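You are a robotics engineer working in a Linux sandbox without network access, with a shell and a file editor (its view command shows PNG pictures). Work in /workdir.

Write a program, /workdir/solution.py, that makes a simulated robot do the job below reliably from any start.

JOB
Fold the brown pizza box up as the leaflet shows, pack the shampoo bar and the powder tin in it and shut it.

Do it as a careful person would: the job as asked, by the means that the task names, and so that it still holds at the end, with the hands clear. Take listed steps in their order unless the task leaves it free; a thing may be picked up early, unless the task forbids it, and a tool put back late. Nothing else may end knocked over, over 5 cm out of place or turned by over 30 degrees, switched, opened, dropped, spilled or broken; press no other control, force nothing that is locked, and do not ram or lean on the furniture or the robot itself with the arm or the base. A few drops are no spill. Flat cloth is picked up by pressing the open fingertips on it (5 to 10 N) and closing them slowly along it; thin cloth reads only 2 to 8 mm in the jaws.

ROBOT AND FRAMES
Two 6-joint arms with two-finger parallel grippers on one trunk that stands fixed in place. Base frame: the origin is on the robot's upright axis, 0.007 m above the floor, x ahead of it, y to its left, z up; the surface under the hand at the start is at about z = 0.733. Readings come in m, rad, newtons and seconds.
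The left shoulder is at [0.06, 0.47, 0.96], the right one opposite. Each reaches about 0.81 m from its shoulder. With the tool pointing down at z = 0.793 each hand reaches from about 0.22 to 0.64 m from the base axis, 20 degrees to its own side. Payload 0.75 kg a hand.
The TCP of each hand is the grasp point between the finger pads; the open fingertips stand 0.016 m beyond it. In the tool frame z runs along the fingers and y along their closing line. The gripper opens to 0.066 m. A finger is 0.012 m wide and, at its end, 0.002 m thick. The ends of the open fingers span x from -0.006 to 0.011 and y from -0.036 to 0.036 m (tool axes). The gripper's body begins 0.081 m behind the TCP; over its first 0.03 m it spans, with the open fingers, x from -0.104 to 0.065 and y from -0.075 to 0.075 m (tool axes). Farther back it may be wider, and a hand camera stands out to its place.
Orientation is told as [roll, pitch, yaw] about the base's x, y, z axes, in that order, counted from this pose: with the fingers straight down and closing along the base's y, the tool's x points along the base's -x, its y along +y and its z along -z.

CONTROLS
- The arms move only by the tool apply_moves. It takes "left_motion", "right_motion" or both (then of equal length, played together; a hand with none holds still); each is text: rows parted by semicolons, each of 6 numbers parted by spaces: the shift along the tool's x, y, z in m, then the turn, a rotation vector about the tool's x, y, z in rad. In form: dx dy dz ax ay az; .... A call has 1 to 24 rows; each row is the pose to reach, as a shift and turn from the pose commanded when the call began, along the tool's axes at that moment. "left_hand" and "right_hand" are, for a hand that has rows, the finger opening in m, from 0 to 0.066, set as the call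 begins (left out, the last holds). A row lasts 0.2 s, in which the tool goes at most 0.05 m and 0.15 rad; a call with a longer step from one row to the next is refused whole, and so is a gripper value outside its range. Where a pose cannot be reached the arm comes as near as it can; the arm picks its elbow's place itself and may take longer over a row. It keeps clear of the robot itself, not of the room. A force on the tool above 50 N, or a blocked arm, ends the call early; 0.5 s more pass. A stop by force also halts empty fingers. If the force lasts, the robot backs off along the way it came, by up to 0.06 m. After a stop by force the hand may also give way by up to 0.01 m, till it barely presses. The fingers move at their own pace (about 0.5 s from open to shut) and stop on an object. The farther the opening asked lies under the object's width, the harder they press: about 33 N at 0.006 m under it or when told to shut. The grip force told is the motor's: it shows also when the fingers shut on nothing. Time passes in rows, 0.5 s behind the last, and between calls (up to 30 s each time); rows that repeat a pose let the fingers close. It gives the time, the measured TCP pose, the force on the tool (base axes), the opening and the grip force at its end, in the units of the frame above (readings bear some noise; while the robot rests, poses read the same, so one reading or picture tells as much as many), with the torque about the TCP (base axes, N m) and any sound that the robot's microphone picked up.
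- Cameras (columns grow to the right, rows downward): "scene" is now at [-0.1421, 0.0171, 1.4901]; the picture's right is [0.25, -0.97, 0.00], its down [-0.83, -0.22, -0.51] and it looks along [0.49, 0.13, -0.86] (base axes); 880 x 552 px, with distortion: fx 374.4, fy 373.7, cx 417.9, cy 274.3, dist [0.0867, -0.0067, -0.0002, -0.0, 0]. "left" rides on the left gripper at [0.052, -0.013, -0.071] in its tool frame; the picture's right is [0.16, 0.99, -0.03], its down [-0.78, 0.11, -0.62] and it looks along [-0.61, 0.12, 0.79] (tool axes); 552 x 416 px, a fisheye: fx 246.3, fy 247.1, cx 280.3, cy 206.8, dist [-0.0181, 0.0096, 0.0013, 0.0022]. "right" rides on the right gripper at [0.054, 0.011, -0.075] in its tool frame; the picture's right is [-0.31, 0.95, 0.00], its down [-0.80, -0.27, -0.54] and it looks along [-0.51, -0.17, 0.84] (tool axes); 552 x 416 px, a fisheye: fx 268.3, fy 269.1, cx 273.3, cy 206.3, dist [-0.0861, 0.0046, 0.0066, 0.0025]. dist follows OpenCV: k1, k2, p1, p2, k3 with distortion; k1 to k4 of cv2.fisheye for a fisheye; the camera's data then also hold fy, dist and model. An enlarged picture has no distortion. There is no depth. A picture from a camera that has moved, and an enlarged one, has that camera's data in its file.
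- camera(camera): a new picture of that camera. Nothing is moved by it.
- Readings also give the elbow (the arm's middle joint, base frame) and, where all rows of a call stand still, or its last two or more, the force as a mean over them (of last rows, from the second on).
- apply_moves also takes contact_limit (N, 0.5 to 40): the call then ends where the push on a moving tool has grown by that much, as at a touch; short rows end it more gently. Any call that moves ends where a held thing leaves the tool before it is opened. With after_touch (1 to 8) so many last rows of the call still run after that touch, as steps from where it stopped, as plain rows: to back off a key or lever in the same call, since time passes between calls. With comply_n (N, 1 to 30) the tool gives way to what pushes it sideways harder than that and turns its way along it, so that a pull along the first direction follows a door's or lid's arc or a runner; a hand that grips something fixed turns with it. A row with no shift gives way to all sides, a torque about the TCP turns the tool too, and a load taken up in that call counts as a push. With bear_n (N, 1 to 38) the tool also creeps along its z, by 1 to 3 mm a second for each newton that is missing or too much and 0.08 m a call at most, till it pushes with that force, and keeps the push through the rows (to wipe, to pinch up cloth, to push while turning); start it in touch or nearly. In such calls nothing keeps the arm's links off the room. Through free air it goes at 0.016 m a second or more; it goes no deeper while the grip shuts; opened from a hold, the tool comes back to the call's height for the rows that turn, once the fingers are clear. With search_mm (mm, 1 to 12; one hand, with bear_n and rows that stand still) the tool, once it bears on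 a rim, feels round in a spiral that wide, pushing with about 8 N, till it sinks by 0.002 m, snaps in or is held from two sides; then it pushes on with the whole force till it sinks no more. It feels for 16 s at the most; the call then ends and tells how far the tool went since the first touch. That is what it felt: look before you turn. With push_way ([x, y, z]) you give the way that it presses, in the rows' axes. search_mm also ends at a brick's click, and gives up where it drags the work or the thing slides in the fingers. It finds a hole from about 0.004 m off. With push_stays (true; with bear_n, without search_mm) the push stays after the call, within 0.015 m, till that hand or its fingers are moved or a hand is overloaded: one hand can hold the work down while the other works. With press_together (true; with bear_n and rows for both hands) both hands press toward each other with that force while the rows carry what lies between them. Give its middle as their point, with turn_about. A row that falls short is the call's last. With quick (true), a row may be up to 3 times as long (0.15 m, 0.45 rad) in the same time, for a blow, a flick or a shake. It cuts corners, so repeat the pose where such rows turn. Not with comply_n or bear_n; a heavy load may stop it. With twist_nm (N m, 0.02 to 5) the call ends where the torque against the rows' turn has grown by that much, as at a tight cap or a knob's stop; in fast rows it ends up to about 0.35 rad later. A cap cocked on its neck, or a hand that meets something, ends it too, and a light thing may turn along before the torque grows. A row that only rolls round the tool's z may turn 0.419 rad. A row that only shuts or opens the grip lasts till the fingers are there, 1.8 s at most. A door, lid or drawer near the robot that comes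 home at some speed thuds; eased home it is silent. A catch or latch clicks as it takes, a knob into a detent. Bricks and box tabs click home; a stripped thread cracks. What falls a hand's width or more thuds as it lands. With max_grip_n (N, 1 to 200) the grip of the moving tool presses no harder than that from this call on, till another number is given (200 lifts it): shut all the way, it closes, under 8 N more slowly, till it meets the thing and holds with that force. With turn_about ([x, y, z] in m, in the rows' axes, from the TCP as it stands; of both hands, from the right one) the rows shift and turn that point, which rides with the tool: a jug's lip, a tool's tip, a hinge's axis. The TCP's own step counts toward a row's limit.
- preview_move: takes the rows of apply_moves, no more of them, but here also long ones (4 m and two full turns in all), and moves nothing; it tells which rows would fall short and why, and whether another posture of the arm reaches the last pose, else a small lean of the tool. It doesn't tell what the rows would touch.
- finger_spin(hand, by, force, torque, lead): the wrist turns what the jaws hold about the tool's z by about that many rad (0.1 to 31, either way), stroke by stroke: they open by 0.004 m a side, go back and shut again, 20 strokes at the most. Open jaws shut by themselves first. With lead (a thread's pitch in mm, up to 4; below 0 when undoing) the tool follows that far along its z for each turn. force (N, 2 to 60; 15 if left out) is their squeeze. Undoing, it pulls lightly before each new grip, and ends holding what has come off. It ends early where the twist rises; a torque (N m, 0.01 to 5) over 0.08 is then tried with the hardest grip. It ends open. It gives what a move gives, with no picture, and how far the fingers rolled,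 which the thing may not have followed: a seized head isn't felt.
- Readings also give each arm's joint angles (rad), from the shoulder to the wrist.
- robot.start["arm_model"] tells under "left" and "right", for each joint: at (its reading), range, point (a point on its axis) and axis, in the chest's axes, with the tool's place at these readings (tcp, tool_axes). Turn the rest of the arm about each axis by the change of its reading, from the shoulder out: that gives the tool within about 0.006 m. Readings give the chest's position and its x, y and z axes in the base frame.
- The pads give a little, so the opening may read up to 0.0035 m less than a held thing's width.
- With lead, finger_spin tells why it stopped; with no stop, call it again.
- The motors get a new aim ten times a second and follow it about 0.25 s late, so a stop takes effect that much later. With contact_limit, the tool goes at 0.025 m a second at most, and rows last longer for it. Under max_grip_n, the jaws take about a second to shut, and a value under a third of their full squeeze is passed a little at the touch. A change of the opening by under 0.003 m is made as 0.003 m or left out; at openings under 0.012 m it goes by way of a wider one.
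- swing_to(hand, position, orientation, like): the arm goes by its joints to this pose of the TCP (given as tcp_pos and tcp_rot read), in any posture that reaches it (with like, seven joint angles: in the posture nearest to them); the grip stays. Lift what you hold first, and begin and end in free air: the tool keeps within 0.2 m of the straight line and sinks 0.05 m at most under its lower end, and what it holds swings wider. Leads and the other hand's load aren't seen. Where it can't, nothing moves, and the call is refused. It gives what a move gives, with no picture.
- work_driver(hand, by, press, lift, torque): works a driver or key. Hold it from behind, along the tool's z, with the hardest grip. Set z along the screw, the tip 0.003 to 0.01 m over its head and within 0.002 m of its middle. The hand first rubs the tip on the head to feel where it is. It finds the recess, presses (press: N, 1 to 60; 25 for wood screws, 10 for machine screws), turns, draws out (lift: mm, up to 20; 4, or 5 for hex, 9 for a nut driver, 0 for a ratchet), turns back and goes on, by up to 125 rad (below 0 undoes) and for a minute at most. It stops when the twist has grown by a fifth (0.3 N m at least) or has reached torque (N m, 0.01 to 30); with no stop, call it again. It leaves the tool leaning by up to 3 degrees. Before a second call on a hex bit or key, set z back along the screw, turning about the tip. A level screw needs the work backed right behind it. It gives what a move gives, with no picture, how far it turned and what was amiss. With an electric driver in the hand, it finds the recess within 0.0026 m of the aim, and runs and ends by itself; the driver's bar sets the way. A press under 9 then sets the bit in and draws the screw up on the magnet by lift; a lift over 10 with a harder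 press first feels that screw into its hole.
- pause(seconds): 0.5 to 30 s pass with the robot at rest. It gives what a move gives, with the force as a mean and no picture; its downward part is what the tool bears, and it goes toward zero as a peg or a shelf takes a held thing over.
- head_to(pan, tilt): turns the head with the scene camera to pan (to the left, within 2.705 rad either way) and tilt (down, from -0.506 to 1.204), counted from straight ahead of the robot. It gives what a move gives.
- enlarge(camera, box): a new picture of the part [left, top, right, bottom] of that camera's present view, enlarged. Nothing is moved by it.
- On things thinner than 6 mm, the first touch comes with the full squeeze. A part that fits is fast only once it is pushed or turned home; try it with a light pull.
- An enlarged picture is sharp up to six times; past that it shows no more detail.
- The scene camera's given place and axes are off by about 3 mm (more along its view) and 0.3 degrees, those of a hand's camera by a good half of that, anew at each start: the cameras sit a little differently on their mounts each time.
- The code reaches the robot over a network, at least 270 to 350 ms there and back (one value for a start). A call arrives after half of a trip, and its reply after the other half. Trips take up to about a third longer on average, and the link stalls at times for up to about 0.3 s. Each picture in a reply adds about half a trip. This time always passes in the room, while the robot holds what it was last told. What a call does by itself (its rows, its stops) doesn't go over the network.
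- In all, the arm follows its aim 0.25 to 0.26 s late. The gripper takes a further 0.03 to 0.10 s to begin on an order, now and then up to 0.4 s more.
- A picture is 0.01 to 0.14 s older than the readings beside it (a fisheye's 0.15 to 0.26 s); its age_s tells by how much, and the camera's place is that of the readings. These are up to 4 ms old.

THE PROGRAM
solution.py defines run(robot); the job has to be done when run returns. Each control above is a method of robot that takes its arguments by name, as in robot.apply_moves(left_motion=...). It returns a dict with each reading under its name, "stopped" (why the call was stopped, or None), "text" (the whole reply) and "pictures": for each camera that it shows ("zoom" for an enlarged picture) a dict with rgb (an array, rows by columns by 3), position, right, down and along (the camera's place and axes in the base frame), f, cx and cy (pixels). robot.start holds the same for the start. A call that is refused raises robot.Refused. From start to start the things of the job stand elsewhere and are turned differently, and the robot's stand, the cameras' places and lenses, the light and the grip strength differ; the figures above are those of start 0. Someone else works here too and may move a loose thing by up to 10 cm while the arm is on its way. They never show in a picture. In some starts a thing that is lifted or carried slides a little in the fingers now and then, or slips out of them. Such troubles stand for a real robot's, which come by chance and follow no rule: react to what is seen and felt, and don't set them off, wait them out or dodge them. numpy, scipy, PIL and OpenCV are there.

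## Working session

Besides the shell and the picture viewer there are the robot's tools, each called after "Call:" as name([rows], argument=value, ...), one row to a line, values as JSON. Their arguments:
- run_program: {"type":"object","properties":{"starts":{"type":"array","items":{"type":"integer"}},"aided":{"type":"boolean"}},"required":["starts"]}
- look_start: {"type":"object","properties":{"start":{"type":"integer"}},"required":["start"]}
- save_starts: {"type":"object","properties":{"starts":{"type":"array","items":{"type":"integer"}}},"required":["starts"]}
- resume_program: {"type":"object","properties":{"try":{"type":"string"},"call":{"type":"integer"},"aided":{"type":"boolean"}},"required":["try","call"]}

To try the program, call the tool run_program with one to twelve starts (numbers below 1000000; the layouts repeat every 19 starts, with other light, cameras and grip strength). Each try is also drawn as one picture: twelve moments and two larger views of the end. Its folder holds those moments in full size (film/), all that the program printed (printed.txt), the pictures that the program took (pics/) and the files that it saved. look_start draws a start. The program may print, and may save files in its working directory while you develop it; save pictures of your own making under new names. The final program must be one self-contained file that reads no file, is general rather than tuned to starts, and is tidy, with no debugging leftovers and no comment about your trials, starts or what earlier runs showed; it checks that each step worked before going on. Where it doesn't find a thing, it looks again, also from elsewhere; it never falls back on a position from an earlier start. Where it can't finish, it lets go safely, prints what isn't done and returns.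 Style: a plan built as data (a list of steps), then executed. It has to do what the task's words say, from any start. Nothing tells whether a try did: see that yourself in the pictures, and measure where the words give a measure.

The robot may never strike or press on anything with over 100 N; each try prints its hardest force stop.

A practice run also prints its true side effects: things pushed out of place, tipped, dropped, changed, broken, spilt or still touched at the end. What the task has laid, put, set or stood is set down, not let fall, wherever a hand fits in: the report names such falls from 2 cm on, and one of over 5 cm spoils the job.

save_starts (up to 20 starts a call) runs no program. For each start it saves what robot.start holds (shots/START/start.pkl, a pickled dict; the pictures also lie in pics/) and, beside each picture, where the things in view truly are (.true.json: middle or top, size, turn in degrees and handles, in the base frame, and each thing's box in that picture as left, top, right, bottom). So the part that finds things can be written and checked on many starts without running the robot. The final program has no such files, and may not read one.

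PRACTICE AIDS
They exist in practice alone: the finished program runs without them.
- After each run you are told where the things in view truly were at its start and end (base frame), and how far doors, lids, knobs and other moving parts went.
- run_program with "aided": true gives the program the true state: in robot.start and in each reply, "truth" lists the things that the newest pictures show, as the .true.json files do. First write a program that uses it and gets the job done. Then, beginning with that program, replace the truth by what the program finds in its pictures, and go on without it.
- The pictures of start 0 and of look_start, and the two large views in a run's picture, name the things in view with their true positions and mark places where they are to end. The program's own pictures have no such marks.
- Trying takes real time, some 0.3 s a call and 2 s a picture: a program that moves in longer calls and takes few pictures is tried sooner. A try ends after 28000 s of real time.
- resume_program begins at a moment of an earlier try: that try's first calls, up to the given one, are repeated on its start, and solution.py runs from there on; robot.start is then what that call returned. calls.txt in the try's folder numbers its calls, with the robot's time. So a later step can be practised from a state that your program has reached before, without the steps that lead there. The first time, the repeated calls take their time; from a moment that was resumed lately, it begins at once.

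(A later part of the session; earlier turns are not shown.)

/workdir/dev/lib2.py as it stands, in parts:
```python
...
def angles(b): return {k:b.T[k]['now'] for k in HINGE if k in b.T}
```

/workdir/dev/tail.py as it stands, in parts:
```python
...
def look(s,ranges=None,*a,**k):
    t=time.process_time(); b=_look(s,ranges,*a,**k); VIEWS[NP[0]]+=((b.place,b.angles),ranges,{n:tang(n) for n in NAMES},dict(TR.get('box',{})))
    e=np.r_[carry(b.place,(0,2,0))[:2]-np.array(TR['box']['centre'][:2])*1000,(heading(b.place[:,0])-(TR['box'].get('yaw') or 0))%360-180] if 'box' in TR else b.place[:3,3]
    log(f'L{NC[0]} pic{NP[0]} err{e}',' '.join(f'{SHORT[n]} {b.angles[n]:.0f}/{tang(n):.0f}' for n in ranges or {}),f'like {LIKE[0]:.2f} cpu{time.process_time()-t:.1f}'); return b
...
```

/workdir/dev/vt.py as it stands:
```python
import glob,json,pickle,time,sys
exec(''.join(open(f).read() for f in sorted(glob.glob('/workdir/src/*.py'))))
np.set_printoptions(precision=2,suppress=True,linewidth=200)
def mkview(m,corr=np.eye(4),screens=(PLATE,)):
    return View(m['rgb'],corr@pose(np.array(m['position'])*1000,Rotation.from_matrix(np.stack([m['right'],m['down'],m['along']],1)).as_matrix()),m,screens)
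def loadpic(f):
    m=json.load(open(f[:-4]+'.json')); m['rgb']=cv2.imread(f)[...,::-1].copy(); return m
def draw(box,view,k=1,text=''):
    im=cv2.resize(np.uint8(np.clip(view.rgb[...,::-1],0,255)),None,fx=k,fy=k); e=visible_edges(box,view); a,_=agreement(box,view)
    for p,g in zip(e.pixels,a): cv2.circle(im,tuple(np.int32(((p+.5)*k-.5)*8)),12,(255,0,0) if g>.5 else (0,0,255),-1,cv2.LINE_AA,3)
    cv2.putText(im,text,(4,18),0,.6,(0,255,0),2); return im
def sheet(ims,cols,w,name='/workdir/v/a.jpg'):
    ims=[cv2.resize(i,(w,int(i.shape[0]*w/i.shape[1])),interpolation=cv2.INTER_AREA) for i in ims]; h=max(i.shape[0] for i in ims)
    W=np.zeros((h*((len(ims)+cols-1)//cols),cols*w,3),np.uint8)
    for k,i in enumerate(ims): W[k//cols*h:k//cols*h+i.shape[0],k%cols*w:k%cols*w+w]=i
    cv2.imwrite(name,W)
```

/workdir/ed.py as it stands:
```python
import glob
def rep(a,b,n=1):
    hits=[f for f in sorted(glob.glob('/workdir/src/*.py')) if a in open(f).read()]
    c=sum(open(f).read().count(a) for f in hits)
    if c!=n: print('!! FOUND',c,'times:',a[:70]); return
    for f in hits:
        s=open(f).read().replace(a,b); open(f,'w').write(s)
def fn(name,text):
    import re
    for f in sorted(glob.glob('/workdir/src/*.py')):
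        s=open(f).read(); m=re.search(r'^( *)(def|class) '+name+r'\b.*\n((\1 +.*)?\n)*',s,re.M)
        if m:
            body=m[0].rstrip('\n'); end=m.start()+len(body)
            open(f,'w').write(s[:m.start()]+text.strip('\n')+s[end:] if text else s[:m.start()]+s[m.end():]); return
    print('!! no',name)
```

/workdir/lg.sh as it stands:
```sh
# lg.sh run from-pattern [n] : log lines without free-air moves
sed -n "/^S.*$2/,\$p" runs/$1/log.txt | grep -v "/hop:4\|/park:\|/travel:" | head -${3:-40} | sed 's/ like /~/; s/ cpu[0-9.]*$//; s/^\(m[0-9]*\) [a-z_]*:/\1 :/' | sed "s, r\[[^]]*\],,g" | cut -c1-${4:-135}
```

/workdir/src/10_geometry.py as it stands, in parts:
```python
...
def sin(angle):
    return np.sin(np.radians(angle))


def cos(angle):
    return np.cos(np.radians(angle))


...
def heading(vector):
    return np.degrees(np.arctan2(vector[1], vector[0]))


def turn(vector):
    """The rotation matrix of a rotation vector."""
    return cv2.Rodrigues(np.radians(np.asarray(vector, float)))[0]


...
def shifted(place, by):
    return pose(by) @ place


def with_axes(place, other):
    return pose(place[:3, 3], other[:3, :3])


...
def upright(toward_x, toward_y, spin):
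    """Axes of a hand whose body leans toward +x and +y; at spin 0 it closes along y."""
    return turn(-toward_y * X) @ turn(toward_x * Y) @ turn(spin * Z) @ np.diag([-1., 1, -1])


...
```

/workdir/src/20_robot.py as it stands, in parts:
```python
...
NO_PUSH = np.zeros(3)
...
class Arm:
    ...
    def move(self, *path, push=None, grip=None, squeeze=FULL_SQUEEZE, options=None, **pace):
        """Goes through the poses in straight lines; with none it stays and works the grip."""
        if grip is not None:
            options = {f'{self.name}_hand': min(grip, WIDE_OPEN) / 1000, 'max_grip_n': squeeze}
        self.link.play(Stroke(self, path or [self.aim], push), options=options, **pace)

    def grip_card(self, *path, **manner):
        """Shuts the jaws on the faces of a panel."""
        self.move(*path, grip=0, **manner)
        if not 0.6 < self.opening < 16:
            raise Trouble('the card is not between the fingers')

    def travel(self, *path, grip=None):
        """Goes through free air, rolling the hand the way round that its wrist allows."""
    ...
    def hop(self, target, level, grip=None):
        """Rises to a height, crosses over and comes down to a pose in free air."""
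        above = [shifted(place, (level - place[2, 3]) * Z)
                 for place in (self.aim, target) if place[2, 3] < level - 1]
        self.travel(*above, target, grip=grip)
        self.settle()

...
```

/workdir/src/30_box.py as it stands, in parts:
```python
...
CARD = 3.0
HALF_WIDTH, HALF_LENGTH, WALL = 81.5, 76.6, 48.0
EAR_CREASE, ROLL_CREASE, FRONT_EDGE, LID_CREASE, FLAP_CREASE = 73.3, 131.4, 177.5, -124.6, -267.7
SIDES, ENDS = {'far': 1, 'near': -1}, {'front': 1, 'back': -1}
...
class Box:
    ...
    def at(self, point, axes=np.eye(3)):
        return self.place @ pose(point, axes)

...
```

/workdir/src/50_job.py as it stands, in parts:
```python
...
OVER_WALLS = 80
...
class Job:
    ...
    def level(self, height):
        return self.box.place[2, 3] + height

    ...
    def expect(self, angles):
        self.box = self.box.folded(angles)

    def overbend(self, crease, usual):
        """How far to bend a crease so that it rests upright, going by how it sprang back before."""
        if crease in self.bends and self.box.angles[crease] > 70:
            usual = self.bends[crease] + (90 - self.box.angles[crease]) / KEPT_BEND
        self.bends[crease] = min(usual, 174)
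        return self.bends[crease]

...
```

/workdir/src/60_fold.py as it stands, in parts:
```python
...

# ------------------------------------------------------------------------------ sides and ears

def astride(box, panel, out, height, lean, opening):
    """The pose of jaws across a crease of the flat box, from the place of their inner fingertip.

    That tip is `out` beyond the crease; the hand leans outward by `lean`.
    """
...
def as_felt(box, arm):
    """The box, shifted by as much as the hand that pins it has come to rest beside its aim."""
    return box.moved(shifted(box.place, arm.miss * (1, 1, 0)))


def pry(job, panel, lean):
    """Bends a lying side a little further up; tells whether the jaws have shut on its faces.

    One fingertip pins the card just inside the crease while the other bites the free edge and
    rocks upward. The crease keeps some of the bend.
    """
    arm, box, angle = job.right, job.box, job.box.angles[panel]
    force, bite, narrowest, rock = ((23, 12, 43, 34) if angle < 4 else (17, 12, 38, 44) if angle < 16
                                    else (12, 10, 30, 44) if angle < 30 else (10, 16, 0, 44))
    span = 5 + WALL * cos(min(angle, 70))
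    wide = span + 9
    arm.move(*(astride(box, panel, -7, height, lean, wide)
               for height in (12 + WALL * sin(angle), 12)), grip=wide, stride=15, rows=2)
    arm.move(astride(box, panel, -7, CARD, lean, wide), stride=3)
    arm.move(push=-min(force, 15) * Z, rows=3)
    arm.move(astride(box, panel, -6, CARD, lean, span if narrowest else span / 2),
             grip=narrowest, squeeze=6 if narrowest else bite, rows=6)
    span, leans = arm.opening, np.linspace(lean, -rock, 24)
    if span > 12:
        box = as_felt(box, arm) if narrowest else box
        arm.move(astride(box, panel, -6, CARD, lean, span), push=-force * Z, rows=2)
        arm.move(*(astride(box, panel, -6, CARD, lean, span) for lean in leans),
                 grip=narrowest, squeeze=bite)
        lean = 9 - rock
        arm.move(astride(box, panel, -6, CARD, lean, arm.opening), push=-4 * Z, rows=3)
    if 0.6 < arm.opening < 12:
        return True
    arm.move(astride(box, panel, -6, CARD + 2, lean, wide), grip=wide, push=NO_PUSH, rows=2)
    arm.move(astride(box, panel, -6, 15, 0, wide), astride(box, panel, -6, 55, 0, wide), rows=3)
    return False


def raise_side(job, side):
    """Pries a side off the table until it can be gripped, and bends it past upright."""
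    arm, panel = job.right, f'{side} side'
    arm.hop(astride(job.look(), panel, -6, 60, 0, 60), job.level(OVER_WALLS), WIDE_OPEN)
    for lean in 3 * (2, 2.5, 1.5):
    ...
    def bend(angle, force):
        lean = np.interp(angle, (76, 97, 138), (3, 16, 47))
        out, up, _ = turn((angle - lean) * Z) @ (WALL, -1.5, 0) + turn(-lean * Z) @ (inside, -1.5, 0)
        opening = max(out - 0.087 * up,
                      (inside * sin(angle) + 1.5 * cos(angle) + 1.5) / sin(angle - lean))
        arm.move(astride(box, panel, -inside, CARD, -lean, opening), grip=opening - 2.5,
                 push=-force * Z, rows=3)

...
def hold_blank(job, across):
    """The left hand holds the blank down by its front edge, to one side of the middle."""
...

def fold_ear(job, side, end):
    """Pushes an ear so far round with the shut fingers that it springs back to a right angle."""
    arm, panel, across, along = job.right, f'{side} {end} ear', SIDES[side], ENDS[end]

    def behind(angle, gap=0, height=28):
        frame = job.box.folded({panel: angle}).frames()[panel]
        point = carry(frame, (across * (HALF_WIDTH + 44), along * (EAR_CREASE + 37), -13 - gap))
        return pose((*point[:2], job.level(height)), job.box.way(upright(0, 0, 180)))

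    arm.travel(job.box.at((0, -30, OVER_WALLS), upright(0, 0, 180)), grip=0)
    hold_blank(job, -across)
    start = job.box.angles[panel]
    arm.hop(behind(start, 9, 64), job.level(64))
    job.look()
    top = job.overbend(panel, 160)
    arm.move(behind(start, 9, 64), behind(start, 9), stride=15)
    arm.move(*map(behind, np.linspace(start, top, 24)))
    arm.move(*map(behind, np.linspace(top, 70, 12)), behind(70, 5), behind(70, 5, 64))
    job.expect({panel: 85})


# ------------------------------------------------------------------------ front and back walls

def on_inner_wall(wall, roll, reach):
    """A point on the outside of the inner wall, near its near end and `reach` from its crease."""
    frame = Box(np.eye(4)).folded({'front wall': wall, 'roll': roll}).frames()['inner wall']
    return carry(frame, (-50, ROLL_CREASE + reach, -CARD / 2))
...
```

```bash
cd /workdir && cat dev/pry.py; for s in 1 8; do echo == $s; sed -n '/^S.*raise the far/,/^S.*slide the box n/p' runs/059_start$s/log.txt | grep "^S\|pry:21\|^L.*s " | sed "s, r\[[^]]*\],,g" | cut -c1-130; done
```

```text
import sys,re
for run in sys.argv[1:]:
    print(run); o=''; n=0
    for l in open(f'/workdir/runs/{run}/log.txt'):
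        m=re.match(r'L.* ([fn]s) (\S+) like',l)
        if m:
            if '|' in o and n<9: print(o); n+=1
            o=f'{l.split()[0]} {m[1]} {m[2]}'
        m=re.match(r'm\d+ raise_side:\d+/pry:(\d+) r \[(\S+) \S+ (\S+) ?\] e\[(\S+) .*?\] r\[\S+ (\S+) .*?\] w(\S+) F\[(\S+) \S+ (\S+)\](.*)',l)
        if m and m[1] in('13','14','18'):
            a=re.search(r'[fn]s=(\d+)',m[9]); b=re.search(r'box\[(\d+)',m[9])
            o+=f" | z{m[3]} ex{float(m[4]):.0f} r{m[5]} w{float(m[6]):.0f} F{m[7]},{m[8]}"+(f' a{a[1]}' if a else '')+(f' b{b[1]}' if b else '')+(' STOP' if 'STOP' in l else '')
    if '|' in o and n<9: print(o)
== 1
S67 t143 raise the far side | [ 339. -315.  747.] 152.0 
L71 pic28 err[1.6 3.7 0.2] fs -0/0 like 0.94 cpu0.6
m77 raise_side:6/pry:21 r [95 -2.8 14.6] e[-3.5 -2.1 -2.9] w41.0 F[-7 -3 28]
L81 pic29 err[1.2 3.7 0.2] fs 1/1 like 0.93 cpu0.6
m87 raise_side:6/pry:21 r [98.4 -3.2 14.4] e[-0.3 -2 -3.2] w41.2 F[0 -3 22] fs=8 box[334 -313 747 152]
L91 pic30 err[ 1.5  3.7 -0.4] fs 8/8 like 0.94 cpu0.6
m97 raise_side:6/pry:21 r [96.1 -3.8 19.8] e[0.9 -3.3 -1.2] w43.3 F[-1 -3 25] fs=51 box[327 -311 747 152]
L101 pic31 err[1.3 3.3 0.3] fs 22/22 like 0.94 cpu0.6
m107 raise_side:6/pry:21 r [93.9 -3.4 18.6] e[1 -2.4 -1.3] w39.3 F[-2 -3 19] fs=67
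L111 pic32 err[2.  3.4 0.1] fs 32/33 like 0.93 cpu0.6
m117 raise_side:6/pry:21 r [87.1 -2.7 19.9] e[1.6 -2.7 7.3] w25.5 F[-14 -6 37] fs=89
L121 pic33 err[ 1.2  4.  -0.3] fs 42/44 like 0.94 cpu0.6
L127 pic34 err[ 1.9  3.7 -0.2] fs 85/88 like 0.94 cpu0.6
L133 pic35 err[1.8 3.4 0.1] fs 63/67 like 0.95 cpu0.6
S133 t281 crease the far side | [ 316. -308.  747.] 153.0 fs=67
L153 pic37 err[1.7 4.  0.3] fs 74/77 like 0.94 cpu0.6
S153 t311 square the box up | [ 313. -307.  747.] 153.0 fs=77
S166 t335 raise the near side | [ 384. -302.  747.] 165.0 fs=77
L170 pic44 err[1.  3.8 0.2] ns 1/0 like 0.97 cpu0.6
m176 raise_side:6/pry:21 r [-95.7 1.3 17.4] e[2 1.4 -0.8] w51.7 F[-13 -7 39] ns=40
L180 pic45 err[ 0.6  4.  -0.1] ns 16/16 like 0.95 cpu0.6
m186 raise_side:6/pry:21 r [-90.6 0.9 20.2] e[2.8 1.6 -1.2] w47.3 F[-12 -6 32] ns=66
L190 pic46 err[1.3 3.5 0.5] ns 31/31 like 0.91 cpu0.6
m196 raise_side:6/pry:21 r [-88.3 0.7 20.2] e[1.7 0.7 3.2] w27.9 F[-9 -6 26] ns=86
L199 pic47 err[0.6 3.3 0. ] ns 94/93 like 0.95 cpu0.6
L205 pic48 err[1.4 3.8 0.1] ns 69/68 like 0.98 cpu0.6
S205 t415 crease the near side | [ 389. -302.  747.] 165.0 fs=76 ns=68
L226 pic50 err[1.4 4.  0.1] ns 54/79 like 0.93 cpu0.6
L246 pic52 err[ 1.6  3.4 -0.1] ns 82/82 like 0.88 cpu0.6
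S246 t478 slide the box nearer | [ 397. -302.  747.] 165.0 fs=76 ns=82 nfe=-7 nbe=-7
== 8
S110 t238 raise the far side | [ 410. -189.  743.] -159.0 
L114 pic39 err[-2.3  3.8 -0. ] fs -0/0 like 0.97 cpu0.6
m120 raise_side:6/pry:21 r [91.2 -3.7 14.5] e[-8.1 -3.5 -3.6] w41.2 F[0 2 16] fs=8 box[402 -194 743 -159]
L124 pic40 err[-1.7  3.4 -0.2] fs 7/8 like 0.97 cpu0.7
m130 raise_side:6/pry:21 r [92.6 -2.2 19 ] e[-3.4 -1.8 -3.1] w44.0 F[5 0 13] fs=51 box[396 -195 743 -160]
L134 pic41 err[-1.8  3.7  0.1] fs 21/22 like 0.97 cpu0.6
m140 raise_side:6/pry:21 r [89.1 1.3 18 ] e[-4.2 -0.7 -2.3] w38.2 F[4 0 12] fs=69 box[387 -199 743 -159]
L144 pic42 err[-2.1  3.6 -0.2] fs 33/34 like 0.95 cpu0.6
m150 raise_side:6/pry:21 r [82.8 1.7 9.2] e[-3.3 1.7 -4.1] w2.1 F[1 0 13] fs=132 box[392 -193 743 -159]
L153 pic43 err[-2.3  3.8 -0.8] fs 89/92 like 0.94 cpu0.6
L159 pic44 err[-2.2  3.4 -0.7] fs 70/72 like 0.97 cpu0.6
S159 t342 crease the far side | [ 396. -199.  743.] -156.0 fs=72
L180 pic46 err[-1.9  3.7 -0.2] fs 74/77 like 0.96 cpu0.6
S180 t374 square the box up | [ 382. -207.  743.] -157.0 fs=77 ffe=-1 fbe=-1
S194 t403 raise the near side | [ 394. -153.  743.] -177.0 fs=77 ffe=-1 fbe=-1
L198 pic53 err[-0.3  3.7  0.2] ns 0/0 like 0.97 cpu0.6
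m204 raise_side:6/pry:21 r [-94 3.8 14 ] e[5.9 4.4 -3.7] w41.4 F[-8 -8 26] ns=4 box[394 -149 743 -176]
L208 pic54 err[-1.   3.4 -0.2] ns 4/4 like 0.98 cpu0.6
m214 raise_side:6/pry:21 r [-91.4 4.2 15.5] e[4.9 5 -6.5] w35.7 F[-6 -4 16] ns=8 box[402 -148 743 -177]
L218 pic55 err[-1.   3.2 -0.4] ns 8/8 like 0.97 cpu0.6
m224 raise_side:6/pry:21 r [-92.1 5.1 19.3] e[4.8 6.3 -2.5] w44.2 F[-6 -6 21] ns=50 box[417 -144 743 -177]
L228 pic56 err[-1.3  3.4 -0.7] ns 21/22 like 0.94 cpu0.5
m234 raise_side:6/pry:21 r [-91.3 4 17.9] e[4.4 5.1 -2.6] w41.3 F[-6 -6 15] ns=66 box[424 -141 743 -176]
L238 pic57 err[-1.   3.  -0.3] ns 31/32 like 0.94 cpu0.6
m244 raise_side:6/pry:21 r [-82.7 2.8 5.1] e[4.4 2.8 -9 ] w3.2 F[-7 -6 6] ns=126 box[421 -141 743 -176]
L247 pic58 err[-1.1  3.7 -0.3] ns 91/90 like 0.96 cpu0.6
L253 pic59 err[-0.6  3.8 -0.3] ns 72/72 like 0.97 cpu0.5
S253 t527 crease the near side | [ 428. -136.  743.] -176.0 fs=77 ns=72 ffe=-1 fbe=-1
L273 pic61 err[-0.7  2.9 -0. ] ns 80/79 like 0.93 cpu0.5
S273 t559 slide the box nearer | [ 454. -128.  743.] -177.0 fs=76 ns=79 ffe=-1 nfe=-3 fbe=-1 nbe=-3
```

```bash
cd /workdir && sh lg.sh 059_start1 "slide the box n" 60 150 | grep -v "hop:5\|unpin"
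```

```text
S246 t478 slide the box nearer | [ 397. -302.  747.] 165.0 fs=76 ns=82 nfe=-7 nbe=-7
m247 :3/choose_goal:1 r [-43.4 -216 274 ] e[-0.5 2.2 1.3] w60.2 F[-3 1 -3]
L248 pic53 err[ 1.5  3.4 -0.1] ~0.91
L250 pic55 err[ 1.5  3.4 -0.1] ~0.91
m251 :5/take_wall:3 r [88.7 -38.7 64.8] e[-0.8 1.3 -3.2] w50.3 F[-2 -1 2]
m252 :5/take_wall:3 r [90.4 -38.3 66.6] e[0.9 1.7 -1.4] w50.3 F[-7 -2 1]
L253 pic56 err[ 1.5  3.3 -0.1] ~0.90
m254 :5/take_wall:5 r [90 -38.7 13.6] e[0.5 1.3 1.6] w50.3 F[1 1 2]
m255 :5/take_wall:6 r [82.4 -38.8 13.8] e[0.9 1.2 1.8] w1.7 F[8 1 -4] fs=89 box[398 -302 748 165]
m256 :6 r [50.8 -50.5 14.5] e[0.6 3 2.5] w1.7 F[7 2 -4] box[358 -314 748 172]
m257 :8/leave_wall:1 r [82.2 -37.5 14.7] e[0.7 2.5 2.7] w43.9 F[5 2 -3] fs=77
m258 :8/leave_wall:2 r [80.4 -36.7 82.6] e[-1.1 3.3 2.6] w43.9 F[0 0 -3]
L259 pic57 err[1.2 4.3 0.2] ~0.88
S259 t501 fold the far front ear in | [ 357. -315.  747.] 172.0 fs=77 ns=81 nfe=-7 nbe=-7
m261 :10/hold_blank:6 l [-44.2 170.6 14.5] e[-4.2 6.6 -13.5] w56.0 F[-5 9 3]
m262 :10/hold_blank:6 l [-42.6 167.3 16.5] e[-2.6 3.3 -11.5] w56.0 F[-5 10 4]
L263 pic58 err[1.2 4.4 0.2] ~0.85
m264 :10/hold_blank:6 l [-41.7 163 6.2] e[-1.7 -1 3.2] w56.0 F[-5 9 5]
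m265 :10/hold_blank:6 l [-42.1 163.1 5.5] e[-2.1 -0.9 2.5] w55.7 F[2 -6 18]
m266 :10/hold_blank:6 l [-43.9 165.7 2.6] e[-3.9 1.7 -0.4] w55.7 F[6 -14 12] box[356 -313 747 172]
L269 pic59 err[ 0.4  3.4 -0. ] ~0.83
m270 :15 r [115.4 111.8 29.2] e[0.6 1.5 1.2] w0.0 F[2 1 3]
m271 :16 r [72.5 45.3 31.7] e[2.7 2.4 3.7] w0.0 F[-3 -1 -1] fs=90 box[321 -316 748 162]
m272 :17 r [67.5 102.5 62.5] e[1.3 -0.3 -1.5] w0.0 F[0 -2 -4] fs=78
L275 pic62 err[ 1.4  3.4 -0.5] ffe 0/0~0.86
m277 :10/hold_blank:6 l [-43.6 169.6 2.1] e[-7.4 2.6 -0.9] w56.0 F[4 -8 16]
L280 pic63 err[ 1.6  3.3 -0.5] ~0.87
m281 :15 r [116.4 110.5 29.6] e[1.9 -0 1.6] w0.0 F[2 1 2]
m282 :16 r [72.8 45.5 32.1] e[3 2.5 4.1] w0.0 F[5 3 -1] fs=98 ffe=5 nbe=13 box[297 -317 748 154]
m283 :17 r [66.1 101.9 65.6] e[-0.1 -0.9 1.6] w0.0 F[0 0 -4] fs=78
L284 pic64 err[2.1 3.8 0.3] ffe 2/4~0.88
m286 :10/hold_blank:6 l [-37.7 171.5 5.9] e[-2 -0.3 2.9] w56.0 F[-1 -1 -2] nbe=7 box[301 -318 747 155]
m287 :10/hold_blank:6 l [-38.3 171.7 75.9] e[-2.6 -0.1 -4.1] w56.0 F[-1 1 -5]
m288 :10/hold_blank:6 l [-39.2 170 23.9] e[0.8 6 -4.1] w56.0 F[-6 10 3]
m289 :10/hold_blank:6 l [-39.5 165.9 27.6] e[0.5 1.9 -0.4] w56.0 F[-6 10 2]
L290 pic65 err[2.  3.4 0.1] ~0.87
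m291 :10/hold_blank:6 l [-38.6 166.1 3.8] e[1.4 2.1 0.8] w56.0 F[-6 11 5]
m292 :10/hold_blank:6 l [-39 165.6 3.2] e[1 1.6 0.2] w55.1 F[8 -15 16]
m293 :10/hold_blank:6 l [-39 165.7 3 ] e[1 1.7 -0 ] w54.9 F[3 -7 16]
L296 pic66 err[2.  3.4 0.1] ~0.88
m297 :15 r [114 112.9 29.3] e[0.4 1.9 1.3] w0.0 F[2 1 3]
m298 :16 r [70.9 47.7 31.6] e[1.1 4.7 3.6] w0.0 F[5 5 -3] fs=64 ns=86 ffe=155 nbe=17 box[293 -317 747 153]
m299 :17 r [66.2 103.2 63.9] e[0.1 0.4 -0.1] w0.0 F[0 -2 -5] ffe=81
L300 pic67 err[ 2.7  4.2 -0.5] ffe 81/81~0.66
S300 t591 fold the far back ear in | [ 293. -317.  747.] 153.0 fs=64 ns=86 ffe=81 nfe=-7 nbe=17
m302 :10/hold_blank:6 l [-39.5 166.1 2.7] e[0.4 2.2 -0.3] w55.5 F[5 -8 18]
L305 pic68 err[ 2.5  3.6 -0.4] ~0.68
m306 :15 r [116.7 -109.4 30 ] e[1.9 0.9 2 ] w0.0 F[1 1 3]
m307 :16 r [71.5 -44.5 28.4] e[1.7 -1.5 0.4] w0.0 F[-5 -3 1] fs=66 fbe=158
m308 :17 r [68.3 -103.3 66.2] e[2.1 -0.5 2.2] w0.0 F[-2 0 -5] fbe=83
L309 pic69 err[ 2.6  3.4 -0.3] fbe 83/83~0.69
S309 t612 fold the near front ear in | [ 293. -317.  747.] 153.0 fs=66 ns=86 ffe=81 nfe=-7 fbe=83 nbe=17
m311 :10/hold_blank:6 l [-38.4 166.5 3.8] e[1.3 1.9 0.8] w56.0 F[-1 4 -3] nbe=11 box[298 -317 747 154]
m312 :10/hold_blank:6 l [-39.2 165.4 76.1] e[0.4 0.7 -3.9] w56.0 F[1 -4 -3]
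m313 :10/hold_blank:6 l [-58.5 206.8 56 ] e[3 2.8 28 ] w56.0 F[1 -2 2] SHORT row 8 (row 8: joint 2 at its end (1 is at the shoulder); short by 0.022 m
m314 :6 r [2.8 -29 84.4] e[2.8 1 1.4] w0.0 F[0 -1 -5]
```

```bash
cd /workdir && grep -l "near front ear" runs/*/log.txt | tr '\n' ' '; echo; grep -h "SHORT\|STOP" runs/*/log.txt | sed 's/.*\(SHORT\|STOP\)/\1/' | sed 's/[0-9.]\+/N/g' | cut -c1-110 | sort | uniq -c | sort -rn | head -20; grep -n "'near', 'back'\|'near', 'front'" runs/0*/solution.py | cut -c1-160 | awk -F: '!s[$3]++'
```

```text
runs/050_start2/log.txt runs/058_start0/log.txt runs/058_start8/log.txt runs/059_start1/log.txt 
     13 STOP stopped in row N (right hand): the force on the tool passed its limit at N N (the reading
     11 STOP stopped in row N (right hand): the held thing left the tool; the commanded pose is now the
     11 SHORT row N (row N: the arm would meet the robot's body; short by N m and N rad)
      7 SHORT row N (row N: joint N at its end (N is at the shoulder); short by N m and N rad)
      4 STOP stopped in row N (right hand): the held thing left the tool; the commanded pose is now the measured one
      3 STOP stopped in row N (right hand): the force on the tool passed its limit at N N (the readin
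      2 STOP stopped in row N (right hand): the held thing left the tool; the commanded pose is now th
      2 STOP stopped in row N (right hand): the force on the tool passed its limit at N N (the readings are from after
runs/045_start4/solution.py:985:        spin = heading(outward) + (0 if (side, end) == ('near', 'back') else 180)
```

```bash
cd /workdir && sh lg.sh 058_start8 "fold the near front" 50 150 | grep -v "hop:5\|unpin" | head -24; grep -h -i "itself\|other arm\|other hand\|self" runs/*/printed.txt runs/*/log.txt | cut -c1-220 | head
```

```text
S287 t604 fold the near front ear in | [ 384. -165.  743.] -159.0 fs=78 ns=80 ffe=80 fbe=80
m289 :17/hold_blank:6 l [-44.5 163 4.2] e[-5 -1.5 1.2] w56.0 F[0 1 -4]
m290 :17/hold_blank:6 l [-45.2 162.8 80.6] e[-5.7 -1.7 0.6] w56.0 F[-2 0 -3]
m291 :17/hold_blank:6 l [25.3 165.6 27.8] e[1.3 1.6 -0.2] w56.0 F[-3 5 2]
m292 :17/hold_blank:6 l [20.6 161.5 28.4] e[-3.4 -2.5 0.4] w56.0 F[-4 5 4]
L293 pic71 err[-1.6  4.1 -0.1] ~0.86
m294 :17/hold_blank:6 l [23.3 163.8 3.8] e[-0.7 -0.2 0.8] w56.0 F[-4 5 5]
m295 :17/hold_blank:6 l [24.3 164 2.2] e[0.3 0 -0.8] w56.1 F[1 -1 19]
m296 :17/hold_blank:6 l [24.3 164 3 ] e[0.3 0 0 ] w56.1 F[0 1 20]
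L302 pic72 err[-1.4  3.3 -0.9] ~0.89
m303 :22 r [-81.3 114.5 36 ] e[0.2 -0.8 2 ] w65.9 F[-1 2 2]
m304 :24 r [-74 114.5 35.8] e[-1.3 0.1 1.8] w36.0 F[-4 -5 2] nfe=7
m305 :24 r [-65.9 114.1 36.4] e[-1.5 2.4 2.4] w29.3 F[-5 -6 2] ns=84 nfe=13 box[387 -165 743 -157]
m306 :24 r [-59.2 111.9 37.6] e[-2.4 4.6 3.6] w23.8 F[-5 -3 2] nfe=20 box[391 -165 743 -156]
m307 :24 r [-51.7 106.8 37.4] e[-1.4 5.4 3.4] w18.3 F[-5 -2 3] ns=87 nfe=25 box[399 -164 743 -153]
m308 :24 r [-45.8 101.1 37.9] e[-0.7 6.8 3.9] w11.9 F[-2 2 3] nfe=29 box[411 -162 743 -150]
m309 :25 r [-44.2 100.3 34.9] e[-0.1 7.9 6.9] w12.0 F[-1 3 5] ns=94 nfe=25 box[414 -161 743 -148]
m310 :26/grip_card:2 r [-44 100.3 34.8] e[0 7.9 6.8] w8.7 F[1 6 10] box[416 -161 743 -148]
m311 :27 r [-47.5 44.1 34.4] e[16.2 8.9 6.4] w0.0 F[0 1 0] ns=80 nfe=47 box[381 -171 743 -157] STOP stopped in row 19 (right hand): the held thing lef
m312 :27 r [-60.8 34.8 30 ] e[2.9 -0.4 2 ] w0.0 F[4 5 -4]
m313 :28 r [-39.1 71.9 28.1] e[0.4 0.1 0.1] w0.0 F[-4 -5 1]
m314 :29 r [-38.6 72.8 28.4] e[0.9 0.9 0.4] w30.0 F[-4 -6 2]
m315 :30 r [-37.6 67.4 66.8] e[2.6 1.3 2.8] w30.0 F[2 3 -4]
L316 pic73 err[-0.6  3.9 -0.1] nfe 49/47~0.89
['right hand out of reach, approached as far as the arm can: row 21 (row 21: the arm would meet the other arm; short by 0.003 m and 0.105 rad)', 'the right wrist leant on something, up to 23 N']
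```

```bash
cd /workdir && grep -l "meet the other arm" runs/*/printed.txt runs/*/log.txt runs/*/calls.txt 2>/dev/null; f=$(grep -l "meet the other arm" runs/*/printed.txt | head -1); grep -B6 -A2 "meet the other arm" $f | cut -c1-200; ls dev; cat dry.sh; wc -l dev/dry*.py
```

```text
runs/029_start4/log.txt
cal0.py
cal1.py
cal2.py
dry.py
dry2.py
e1.py
e10.py
e11.py
e12.py
e13.py
e14.py
e15.py
e16.py
e17.py
e18.py
e19.py
e2.py
e20.py
e21.py
e22.py
e23.py
e24.py
e25.py
e26.py
e27.py
e28.py
e29.py
e3.py
e30.py
e31.py
e4.py
e5.py
e6.py
e7.py
e8.py
e9.py
gt.py
id.py
id2.py
id3.py
lay.py
lib0.py
lib1.py
lib2.py
lk.py
pry.py
pt.py
rl.py
sc.py
st.py
t1.py
t2.py
tail.py
vt.py
x1.py
x_pry.py
python dev/dry2.py "(390,-185,3),(350,-185,3),(370,-175,3),(372,-100,3)" "(378,-320,-15),(340,-315,-4),(365,-215,-4),(370,-215,-7),(646,-350,-21)" "(405,-185,20),(385,-160,18),(385,-160,15),(380,-100,12)"
  36 dev/dry.py
  51 dev/dry2.py
  87 total
```

```bash
cd /workdir && grep -B5 -A2 "meet the other arm" runs/029_start4/log.txt | cut -c1-220; cat dev/dry2.py
```

```text
back r aim [  90.5 -151.6  135.1] tip [  91.7 -154.   135.4] F [1. 1. 1.] box [1. 0. 4.] 179.0 1 w 2.2 14.4 [85.9, 87.2, 49.8, 1.8, 59.5, 58.3, -1.4]
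off r aim [ 104.  -185.9  216.8] tip [ 106.3 -187.4  216.7] F [ 1. -0. -4.] box [1. 0. 2.] 179.0 0 w 30.1 0.1 [84.2, 86.1, 37.3, -0.0, 59.5, 58.3, -1.4]
anchor r 747.7 [-2.2 -2.4 -1.3]
lid flap r aim [ -15.  -241.6  130.4] tip [ -15.3 -241.6  132.5] F [ 2. -2. -0.] box [-0.  1.  0.] 179.0 0 w 2.2 22.9 [84.5, 86.3, 39.3, 0.0, 59.5, 58.3, -1.0]
up r aim [ -15.  -196.7  173. ] tip [ -15.5 -197.   174.9] F [ 0.  1. -6.] box [0. 0. 2.] 179.0 0 w 2.2 14.2 [86.4, 87.4, 54.4, 1.7, 59.5, 58.3, -1.0]
['right hand out of reach, approached as far as the arm can: row 21 (row 21: the arm would meet the other arm; short by 0.003 m and 0.105 rad)', 'the right wrist leant on something, up to 23 N']
bent r aim [ -15.  -168.   160.3] tip [ -10.5 -167.4  169. ] F [-2. -2.  3.] box [3. 3. 2.] -180.0 1 w 3.4 14.4 [86.1, 87.6, 51.0, 3.1, 59.5, 58.3, 96.4]
['the right wrist leant on something, up to 20 N']
exec(open('/workdir/dev/vt.py').read())
# kinematic dry run: python dev/dry2.py "flat x,y,yaw" "roll" "pack" [z]
JOINT_STIFFNESS=JOINT_STIFFNESS*1e6
class Fake:
    class Refused(Exception): pass
    start=pickle.load(open('/workdir/shots/4/start.pkl','rb'))
    def pause(s,**k): return {}
g=np.stack(np.meshgrid(*[np.linspace(0,1,4)]*3),-1).reshape(-1,3); BODY=np.concatenate([np.array(a)+(np.array(c)-a)*g for a,c in HAND_BODY])
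def gap(P,blocks): return np.linalg.norm(np.maximum(0,np.maximum(blocks[0]-P[:,None],P[:,None]-blocks[1])),axis=2).min()
def dry(stands,z=736,easel=None,steps=None):
    job=Job(Fake()); W={a:66 for a in job.arms}; M={}; P={s:pose((x,y,z),turn(a*Z)) for s,(x,y,a) in zip((FLAT_STAND,EAR_STAND,ROLLING_STAND,PACKING_STAND),stands)}; Q={}
    job.box=Box(P[FLAT_STAND]); job.look=lambda r={},**k:(job.expect({n:35 for n in r if "side" in n and job.n>8 and job.box.angles[n]<5}),job.box)[1]; globals()['stand_place']=lambda j,s:P[s]; job.link.clicks=2; globals()['clutter']=lambda j:0
    def low(k,v):
        if v<M.get(k,(999,))[0]:
            f=sys._getframe()
            while f and f.f_code is not step.action.__code__: f=f.f_back
            M[k]=(v,f.f_lineno-f.f_code.co_firstlineno if f else 0)
    def play(*strokes,**k):
        for row in zip(*subdivided([[s.arm.aim,*s.path] for s in strokes],20,6)):
            N={a:a.aim for a in job.arms}; N.update({s.arm:T for s,T in zip(strokes,row)})
            for s in strokes:
                a=s.arm; T=N[a]; B=carry(T,BODY); n=a.name[0]; o=job.arms[a is job.left]
                low(n+'.reach',606-a.stretch(T)); low(n+'.table',B[:,2].min()-z+5); low(n+'.plate',gap(B,PLATE[1])); low('hands',gap(carry(inverse(N[o]),B),hand_blocks(W[o])))
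                if easel is not None:
                    E=carry(inverse(easel),B); low(n+'.easel',np.maximum(abs(E[:,1])-210,E[:,2]*cos(54)-E[:,0]*sin(54)).min())
        Link.play(job.link,*strokes,**k)
    job.link.play=play
    def send(arms,orders,options):
        for a,o in zip(arms,orders):
            for T in o:
                a.command=T; n=a.name[0]; q=a.joints_for(T); low(n+'.sing',np.degrees(q[4])); low(n+'.jump',50-np.degrees(abs(q-Q.get(a,q)).max())); Q[a]=q
                for j in range(6): low(f'{n}.q{j}',np.degrees(min(q[j]-JOINT_LOW[j],JOINT_HIGH[j]-q[j]))*2)
        for a in arms:
            T=a.pose_at(a.joints_for(a.command)+JOINT_SAG-a.lead)@inverse(TCP_TO_TIP); W[a]=options.get(a.name+'_hand',W[a]/1000)*1000; w=W[a]
            if w==0 and 'crease' in step.name: w=40
            if w==0 and 'curl' in step.name: w=48
            if w==0 and 'raise' in step.name and job.n<12: w=52
            job.n+=1; job.link.reply={**job.link.reply,a.name+'_tcp_pos':T[:3,3]/1000,a.name+'_tcp_rot':Rotation.from_matrix(T[:3,:3]@upright(0,0,0)).as_euler('xyz'),a.name+'_gripper_width':w/1000}
        return len(orders[0])
    job.link.send=send; step=PLAN[0]; job.n=0
    for a in job.arms: a.park()
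    for step in PLAN[3:]:
        if 'pack' in step.name: continue
        M.clear(); job.n=0
        try: step.action(job,*step.arguments)
        except Trouble as t: M[str(t)]=(0,0)
        bad=' '.join(f'{k}={round(v)}@{l}' for k,(v,l) in M.items() if v<14)
        if bad: print('  ',step.name,bad)
if __name__=='__main__':
    for a in sys.argv[1:]:
        v=eval(a); print(v); dry(v[:4],easel=pose((*v[4][:2],736),turn(v[4][2]*Z))@pose((-96,0,0)) if len(v)>4 else None)
```

```bash
cd /workdir && sh lg.sh 059_start8 "crease the near" 22 150 | grep -v "hop:5\|unpin"; cat dev/st.py; cat dev/x_pry.py
```

```text
S253 t527 crease the near side | [ 428. -136.  743.] -176.0 fs=77 ns=72 ffe=-1 fbe=-1
L256 pic60 err[-0.6  3.8 -0.3] ~0.96
m257 :14 r [-80.5 1.2 16.3] e[1 1.2 2.3] w65.9 F[-1 -2 2]
m258 :15 r [-74.5 0 8.1] e[2 0 3.4] w65.9 F[-4 -5 3]
m259 :16 r [-75.3 -2 4.1] e[1.1 -2 -0.6] w65.2 F[0 2 17]
m260 :19/bend:5 r [-69.1 -0.7 4.4] e[-2.3 1.4 -0.4] w45.4 F[-8 -4 18] ns=82 box[425 -134 743 -175]
m261 :19/bend:5 r [-65.5 0.5 6.8] e[-0.8 2.6 -0.4] w41.4 F[-7 -4 17] ns=93
m262 :19/bend:5 r [-60.3 2.4 8.7] e[1.8 4.4 -0.5] w37.9 F[-7 -4 18] ns=106 box[429 -132 743 -176]
m263 :19/bend:5 r [-55.9 2.9 10.5] e[3.4 5 -0.6] w34.4 F[-8 -6 20] ns=117
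m264 :19/bend:5 r [-51.7 3.9 11.8] e[4.7 5.9 -0.5] w30.1 F[-8 -5 22] ns=128 box[431 -131 743 -176]
m265 :19/bend:5 r [-47 5.5 12.4] e[6.4 7.6 -0.3] w26.5 F[-10 -8 23] ns=136 nfe=-2 nbe=-2 box[433 -130 743 -176]
m266 :19/bend:5 r [-47.7 6.2 12.6] e[3 8.3 0.7] w22.4 F[2 1 4] nfe=-7 nbe=-7 STOP stopped in row 3 (right hand): the held thing left the tool; the com
m267 :19/bend:5 r [-47.5 6.4 12.2] e[3.1 8.4 0.3] w22.3 F[-6 -4 16] ns=138 SHORT row 1 (row 1: joint 2 at its end (1 is at the shoulder); short by 0.0
m268 :6 r [-48.6 4 12.9] e[-1.1 -2.3 -17.5] w21.8 F[10 7 -2] ns=134 nfe=-3 nbe=-3 box[436 -131 743 -176]
m269 :7 r [-47.4 6 26.6] e[0.1 -0.4 -3.8] w63.6 F[2 2 10] ns=79 box[452 -128 743 -177]
m272 :11/settle:4 l [-86.8 642.3 276.8] e[-0.3 1.2 -1.5] w65.9 F[-5 1 -4]
L273 pic61 err[-0.7  2.9 -0. ] ns 80/79~0.93
S273 t559 slide the box nearer | [ 454. -128.  743.] -177.0 fs=76 ns=79 ffe=-1 nfe=-3 fbe=-1 nbe=-3
m274 :3/choose_goal:1 r [-179.7 -361.6 285 ] e[-7.1 2.8 6.7] w65.9 F[4 -1 3]
L275 pic62 err[-0.8  3.  -0. ] ~0.93
L277 pic64 err[-0.8  3.  -0. ] ~0.93
# plot clutter and the stands chosen, from the state saved by runs
import sys,glob,pickle
exec(''.join(open(f).read() for f in sorted(glob.glob('/workdir/src/*.py'))))
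ims=[]
for run in sys.argv[1:]:
    S=pickle.load(open(f'/workdir/runs/{run}/state.pkl','rb')); k=[k for k in S if pickle.loads(S[k])[0]['clutter'] is not None]
    if not k: continue
    d,box=pickle.loads(S[k[-1]])[:2]
    class J: pass
    job=J(); job.clutter=d['clutter']; job.box=Box(*box)
    im=np.full((280,620,3),255,np.uint8); P=lambda p:np.int32(np.c_[(380-p[:,1])/2,(700-p[:,0])/2])
    for p in P(job.clutter): cv2.circle(im,tuple(map(int,p)),1,(0,0,0),-1)
    o=run
    for st,c in ((None,(160,160,160)),(FLAT_STAND,(0,0,255)),(EAR_STAND,(0,160,0)),(ROLLING_STAND,(255,0,0)),(PACKING_STAND,(200,0,200))):
        pl=job.box.place if st is None else stand_place(job,st); o+=f' | {pl[0,3]:.0f} {pl[1,3]:.0f} {heading(pl[:,0]):.0f}'
        for n,p in PANELS.items():
            if st in(ROLLING_STAND,PACKING_STAND) and n!='base': continue
            cv2.polylines(im,[P(carry(pl,np.insert(p.outline,2,0,axis=1)))],True,c,1)
    print(o); cv2.putText(im,run,(5,15),0,.5,(0,0,0)); ims.append(im)
if len(ims)%2: ims.append(ims[0]*0)
cv2.imwrite('/workdir/v/a.jpg',np.vstack([np.hstack(ims[i:i+2]) for i in range(0,len(ims),2)]))
def extra(job):
    arm,panel=job.right,'far side'
    arm.hop(astride(job.box, panel, -6, 60, 0, 60), job.level(OVER_WALLS), WIDE_OPEN)
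    for lean,force,cmd,sq,rows in [(2,26,0,16,10),(2,26,0,11,10),(2,26,43,200,10),(2,34,43,200,10),(2,34,0,16,10),(1.2,34,43,200,10),(2,34,41,22,10),(2,34,43,200,4),(2,34,0,11,4)]:
        box=job.look({panel:(0,30)}); wide=62; a0=tang(panel); b0=np.array(TR['box']['centre'])
        try:
            arm.move(astride(box, panel, -7, 12, lean, wide), grip=wide, rows=2)
            arm.move(astride(box, panel, -7, CARD, lean, wide), stride=3)
            arm.move(push=-force * Z, rows=3); f0=arm.told('contact_force')[2]
            arm.move(astride(box, panel, -6, CARD, lean, 53), grip=cmd, squeeze=sq, rows=3); w0=arm.opening; f1=arm.told('contact_force')[2]
            arm.move(*(astride(box, panel, 46.5-w0, CARD, l, w0) for l in np.linspace(lean,-11,rows)))
            o=f'X {lean} {force} {cmd} {sq} {rows}: a{a0:.0f} F{f0:.0f},{f1:.0f} w{w0:.1f} > F{arm.told("contact_force")[2]:.0f} w{arm.opening:.1f} a{tang(panel):.0f}'
            arm.move(rows=4)
            log(o+f' > w{arm.opening:.1f} a{tang(panel):.0f} moved {(np.array(TR["box"]["centre"])-b0)[:2]*1000}')
            arm.move(astride(box, panel, -6, CARD, 0, 60), push=NO_PUSH, grip=62, rows=5)
        except Trouble as t: log('X',lean,force,cmd,sq,t)
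        arm.move(shifted(arm.aim,15*Z),grip=62,push=NO_PUSH,rows=3); arm.settle()
```

```bash
cd /workdir && cat src/70_pack.py && python - <<'E'
from ed import *
fn('pry','''
def pry(job, panel, lean):
    """Bends a lying side a little further up; tells whether the jaws have shut on its faces.

    One fingertip pins the card just inside the crease while the other bites the free edge and
    rocks upward. The crease keeps some of the bend.
    """
    arm, box, angle = job.right, job.box, job.box.angles[panel]
    force, bite, narrowest = ((FIRST_PRY_FORCE[panel], 13, 43) if angle < 4 else
                              (18, 12, 38) if angle < 16 else
                              (12, 10, 30) if angle < 30 else (10, 16, 0))
    span = 5 + WALL * cos(min(angle, 70))
    wide = span + 9
    arm.move(*(astride(box, panel, -7, height, lean, wide)
               for height in (12 + WALL * sin(angle), 12)), grip=wide, stride=15, rows=2)
    arm.move(astride(box, panel, -7, CARD, lean, wide), stride=3)
    arm.move(push=-min(force, 15) * Z, rows=3)
    if narrowest:
        arm.move(astride(box, panel, -6, CARD, lean, span), grip=narrowest, squeeze=6, rows=6)
        box, span = as_felt(box, arm), arm.opening
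        arm.move(astride(box, panel, -6, CARD, lean, span), push=-force * Z, rows=2)
    arm.move(astride(box, panel, -6, CARD, lean, span if narrowest else span / 2),
             grip=narrowest, squeeze=bite, rows=3 if narrowest else 6)
    if arm.opening > 12:
        span, leans = arm.opening, np.linspace(lean, -40, 24)
        arm.move(*(astride(box, panel, -6, CARD, lean, span) for lean in leans))
        lean = leans[-1] + 9
        arm.move(astride(box, panel, -6, CARD, lean, arm.opening), push=-8 * Z, rows=3)
    if 0.6 < arm.opening < 12:
        return True
    span = arm.opening + 4
    arm.move(astride(box, panel, -6, CARD, lean, span), grip=span, push=NO_PUSH, rows=2)
    arm.move(shifted(arm.aim, 8 * Z), rows=2)
    arm.move(astride(box, panel, -6, 55, 0, wide), grip=wide, rows=6)
    return False
''')
rep('''# ------------------------------------------------------------------------------ sides and ears

''','''# ------------------------------------------------------------------------------ sides and ears

FIRST_PRY_FORCE = {'far side': 29, 'near side': 23}


''')
fn('fold_ear','''
def fold_ear(job, side, end):
    """Grips an ear from above and turns it so far in that it springs back to a right angle."""
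    arm, panel, across, along = job.right, f'{side} {end} ear', SIDES[side], ENDS[end]

    def grasp(angle, height=28):
        outward = np.array([-across * sin(angle), along * cos(angle), 0])
        tilt = -14 if (side, end) == ('near', 'front') else 0
        return job.box.at((across * HALF_WIDTH, along * EAR_CREASE, height) + 42 * outward,
                          turn(heading(-across * outward) * Z) @ upright(tilt, 0, 0))

    start = job.box.angles[panel]
    arm.travel(with_axes(job.box.at((0, -30, OVER_WALLS)), arm.aim))
    hold_blank(job, -across)
    arm.travel(with_axes(arm.aim, grasp(start)))
    arm.hop(grasp(start, 64), job.level(64), 44)
    job.look()
    top = job.overbend(panel, 155)
    arm.move(grasp(start, 64), grasp(start), stride=15)
    arm.grip_card(squeeze=12, rows=6)
    arm.move(*map(grasp, np.linspace(start, top, 24)), swivel=7.5)
    arm.move(*map(grasp, np.linspace(top, 92, 11)), swivel=7.5)
    arm.move(grip=30, rows=3)
    arm.move(grasp(100, 64))
    job.expect({panel: 85})
''')
E
```

```text
# -------------------------------------------------------------------------------------- packing
# A grasp is the hand's pose in a good's axes; a slot is a good's x and y in the box's axes.

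Kind = namedtuple('Kind', 'finder turns slots')
GOODS = {
    'bar': Kind(find_bar, (0, 180), list(itertools.product((-25, 25), (12, -6, -24)))),
    'tin': Kind(find_tin, range(0, 360, 15), list(itertools.product((-33, 33), (22, 5, -15, -34))))}
ROOM_INSIDE = ((-72, -73), (72, 62))
CARRYING = 70


def rim(thing, height):
    """Points round a thing at some height; one as wide as it is long is round."""
    ring = np.stack([cos(np.arange(0, 360, 3)), sin(np.arange(0, 360, 3))], axis=1)
    if thing.size[0] > thing.size[1]:
        ring /= np.abs(ring).max(axis=1, keepdims=True)
    return carry(thing.place, np.insert(ring * thing.size / 2, 2, height, axis=1))


def find_goods(job):
    """Looks for both goods all over the bench, then closely where each seems to be."""
    job.goods = {}
    for y in (150, -150):
        middle, reach = np.array([440, y, job.level(0)]), np.array([250, 330])
        view = job.close_up_around(middle, reach)
        for name, kind in GOODS.items():
            rough = None if name in job.goods else kind.finder(view, middle, reach)
            if rough is not None:
                close = kind.finder(job.close_up(rim(rough, 0)), rough.place[:3, 3], (70, 70))
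                job.goods.update({} if close is None else {name: close})
        if len(job.goods) == len(GOODS):
            return


def obstacles(job, name):
    """Points on top of what may be in the hand's way: box, tray, other good and tall clutter."""
    middle, reach = job.goods[name].place[:3, 3], np.array([195, 195])
    view = job.close_up_around(middle, reach)
    points = off_box(job, view, outlines(view, middle, reach, TRAY_RIM, 1.5))
    tray = find_tray(points, middle)
    beyond = (np.abs(carry(inverse(tray.place), points)[:, :2]) > tray.size / 2 + 20).any(axis=1)
    return np.vstack([job.box.edge_points(slice(None), EDGE_POINT), rim(tray, TRAY_RIM),
                      *(points[beyond][::12] + height * Z for height in (35, 70)),
                      *(rim(good, GOODS_TOP) for other, good in job.goods.items() if other != name)])


def free_slots(job, name):
    others = [rim(good, 0) for other, good in job.goods.items() if other != name]
    return [slot for slot in GOODS[name].slots if all(
        np.linalg.norm(points - carry(job.box.place, (*slot, 0)), axis=1).min() > 28
        for points in others)]


def plan_carry(job, name):
    """The hand, and its poses at the good and in the box, that leave most room all the way."""
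    good, turns, points = job.goods[name], GOODS[name].turns, obstacles(job, name)
    slots = [job.box.at((*slot, 0), turn(90 * Z)) for slot in free_slots(job, name)]
    tilts = [swung((0, 2.8 * angle, 0), angle * X) for angle in (-11, 11)]
    low, high = hand_blocks(min(good.size[1] + 10, WIDE_OPEN))

    def ease(arm, place):
        """1 where joints and hand have all the room they need, 0 where either has none."""
        room = min(1, arm.leeway(place) / 0.2)
        if room < 0:
            return -np.inf
        local = carry(inverse(place), points)[:, None]
        return min(room, np.maximum(low - local, local - high).max(axis=2).min() / 5)

    def best(arm, places):
        rated = [(ease(arm, place) - 3 * abs(place[2, 1]), place) for place in places]
        return sorted(rated, key=lambda entry: -entry[0])[:12]

    plans = []
    for arm, lean, height in itertools.product(job.arms, (0, 14, -14, 25, -25, 35, -35), (9, 16)):
        grasps = [pose(height * Z, leaning(angle, lean)) for angle in turns]
        picks = best(arm, [good.place @ grasp @ tilt
                           for grasp in grasps for tilt in (np.eye(4), *tilts)])
        puts = best(arm, [slot @ grasp for grasp in grasps for slot in slots if picks[0][0] > -5])
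        for (at_pick, pick), (at_put, put) in itertools.product(picks, puts):
            effort = (abs(turn_of(put @ inverse(pick))[2]) + 3 * abs(lean)) / 900 + height / 12
            plans.append((min(at_pick, at_put) - effort, arm, pick, put))
    for merit, arm, pick, put in sorted(plans, key=lambda plan: -plan[0]):
        ends = [job.lifted(place, CARRYING) for place in (pick, put)]
        if merit > -5 and min(map(arm.leeway, subdivided([ends], 30, 5)[0])) > 0.03:
            return arm, inverse(good.place) @ pick, inverse(job.box.place) @ put
    raise Trouble(f'neither hand can carry the {name} to the box')


def set_down(job, arm, place):
    arm.move(job.lifted(place, CARRYING), stride=15)
    arm.move(shifted(place, 8 * Z), place, stride=12, rows=3)
    arm.move(push=-2 * Z, rows=2)
    arm.move(grip=arm.opening + 9, push=NO_PUSH, rows=3)
    arm.move(job.lifted(arm.aim), stride=15)


def pack(job, name):
    """Takes a good from wherever it lies and sets it down in the box."""
    clear_view(job)
    job.look()
    find_goods(job)
    if name not in job.goods:
        job.turn_head()
        raise Trouble(f'the {name} is not in sight')
    arm, grasp, put = plan_carry(job, name)
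    good = job.goods[name]
    arm.hop(job.lifted(good.place @ grasp, CARRYING), job.level(230), good.size[1] + 14)
    seen = GOODS[name].finder(job.hand_view(arm), good.place[:3, 3], (70, 70))
    if seen is None or np.linalg.norm(seen.place[:3, 3] - good.place[:3, 3]) > 15:
        raise Trouble(f'the {name} is no longer where it was')
    pick = min((seen.place @ swung((0, 0, 0), angle * Z) @ grasp for angle in (0, 180)),
               key=lambda place: np.linalg.norm(difference(arm.aim, place)[3:]))
    arm.move(job.lifted(pick, CARRYING), shifted(pick, 20 * Z), pick, stride=12)
    arm.move(grip=0, squeeze=15, rows=6)
    if abs(arm.opening - seen.size[1]) > 14:
        raise Trouble(f'the {name} is not between the fingers')
    width, home = arm.opening, pick
    try:
        arm.move(job.lifted(pick, CARRYING), job.lifted(job.box.place @ put, CARRYING), stride=20)
        put = job.look().place @ put
        home = put if arm.leeway(put) > 0 else pick
    finally:
        if arm.opening > width - 12:
            set_down(job, arm, home)


def packed(name):
    """A check that a good lies in the box, clear of the lid's way and leaving room for the next."""
    def check(job):
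        clear_view(job)
        job.look()
        find_goods(job)
        if name not in job.goods:
            return False
        outline = carry(inverse(job.box.place), rim(job.goods[name], 0))[:, :2]
        return (np.clip(outline, *ROOM_INSIDE) == outline).all() and bool(free_slots(job, 'tin'))
    return check
```

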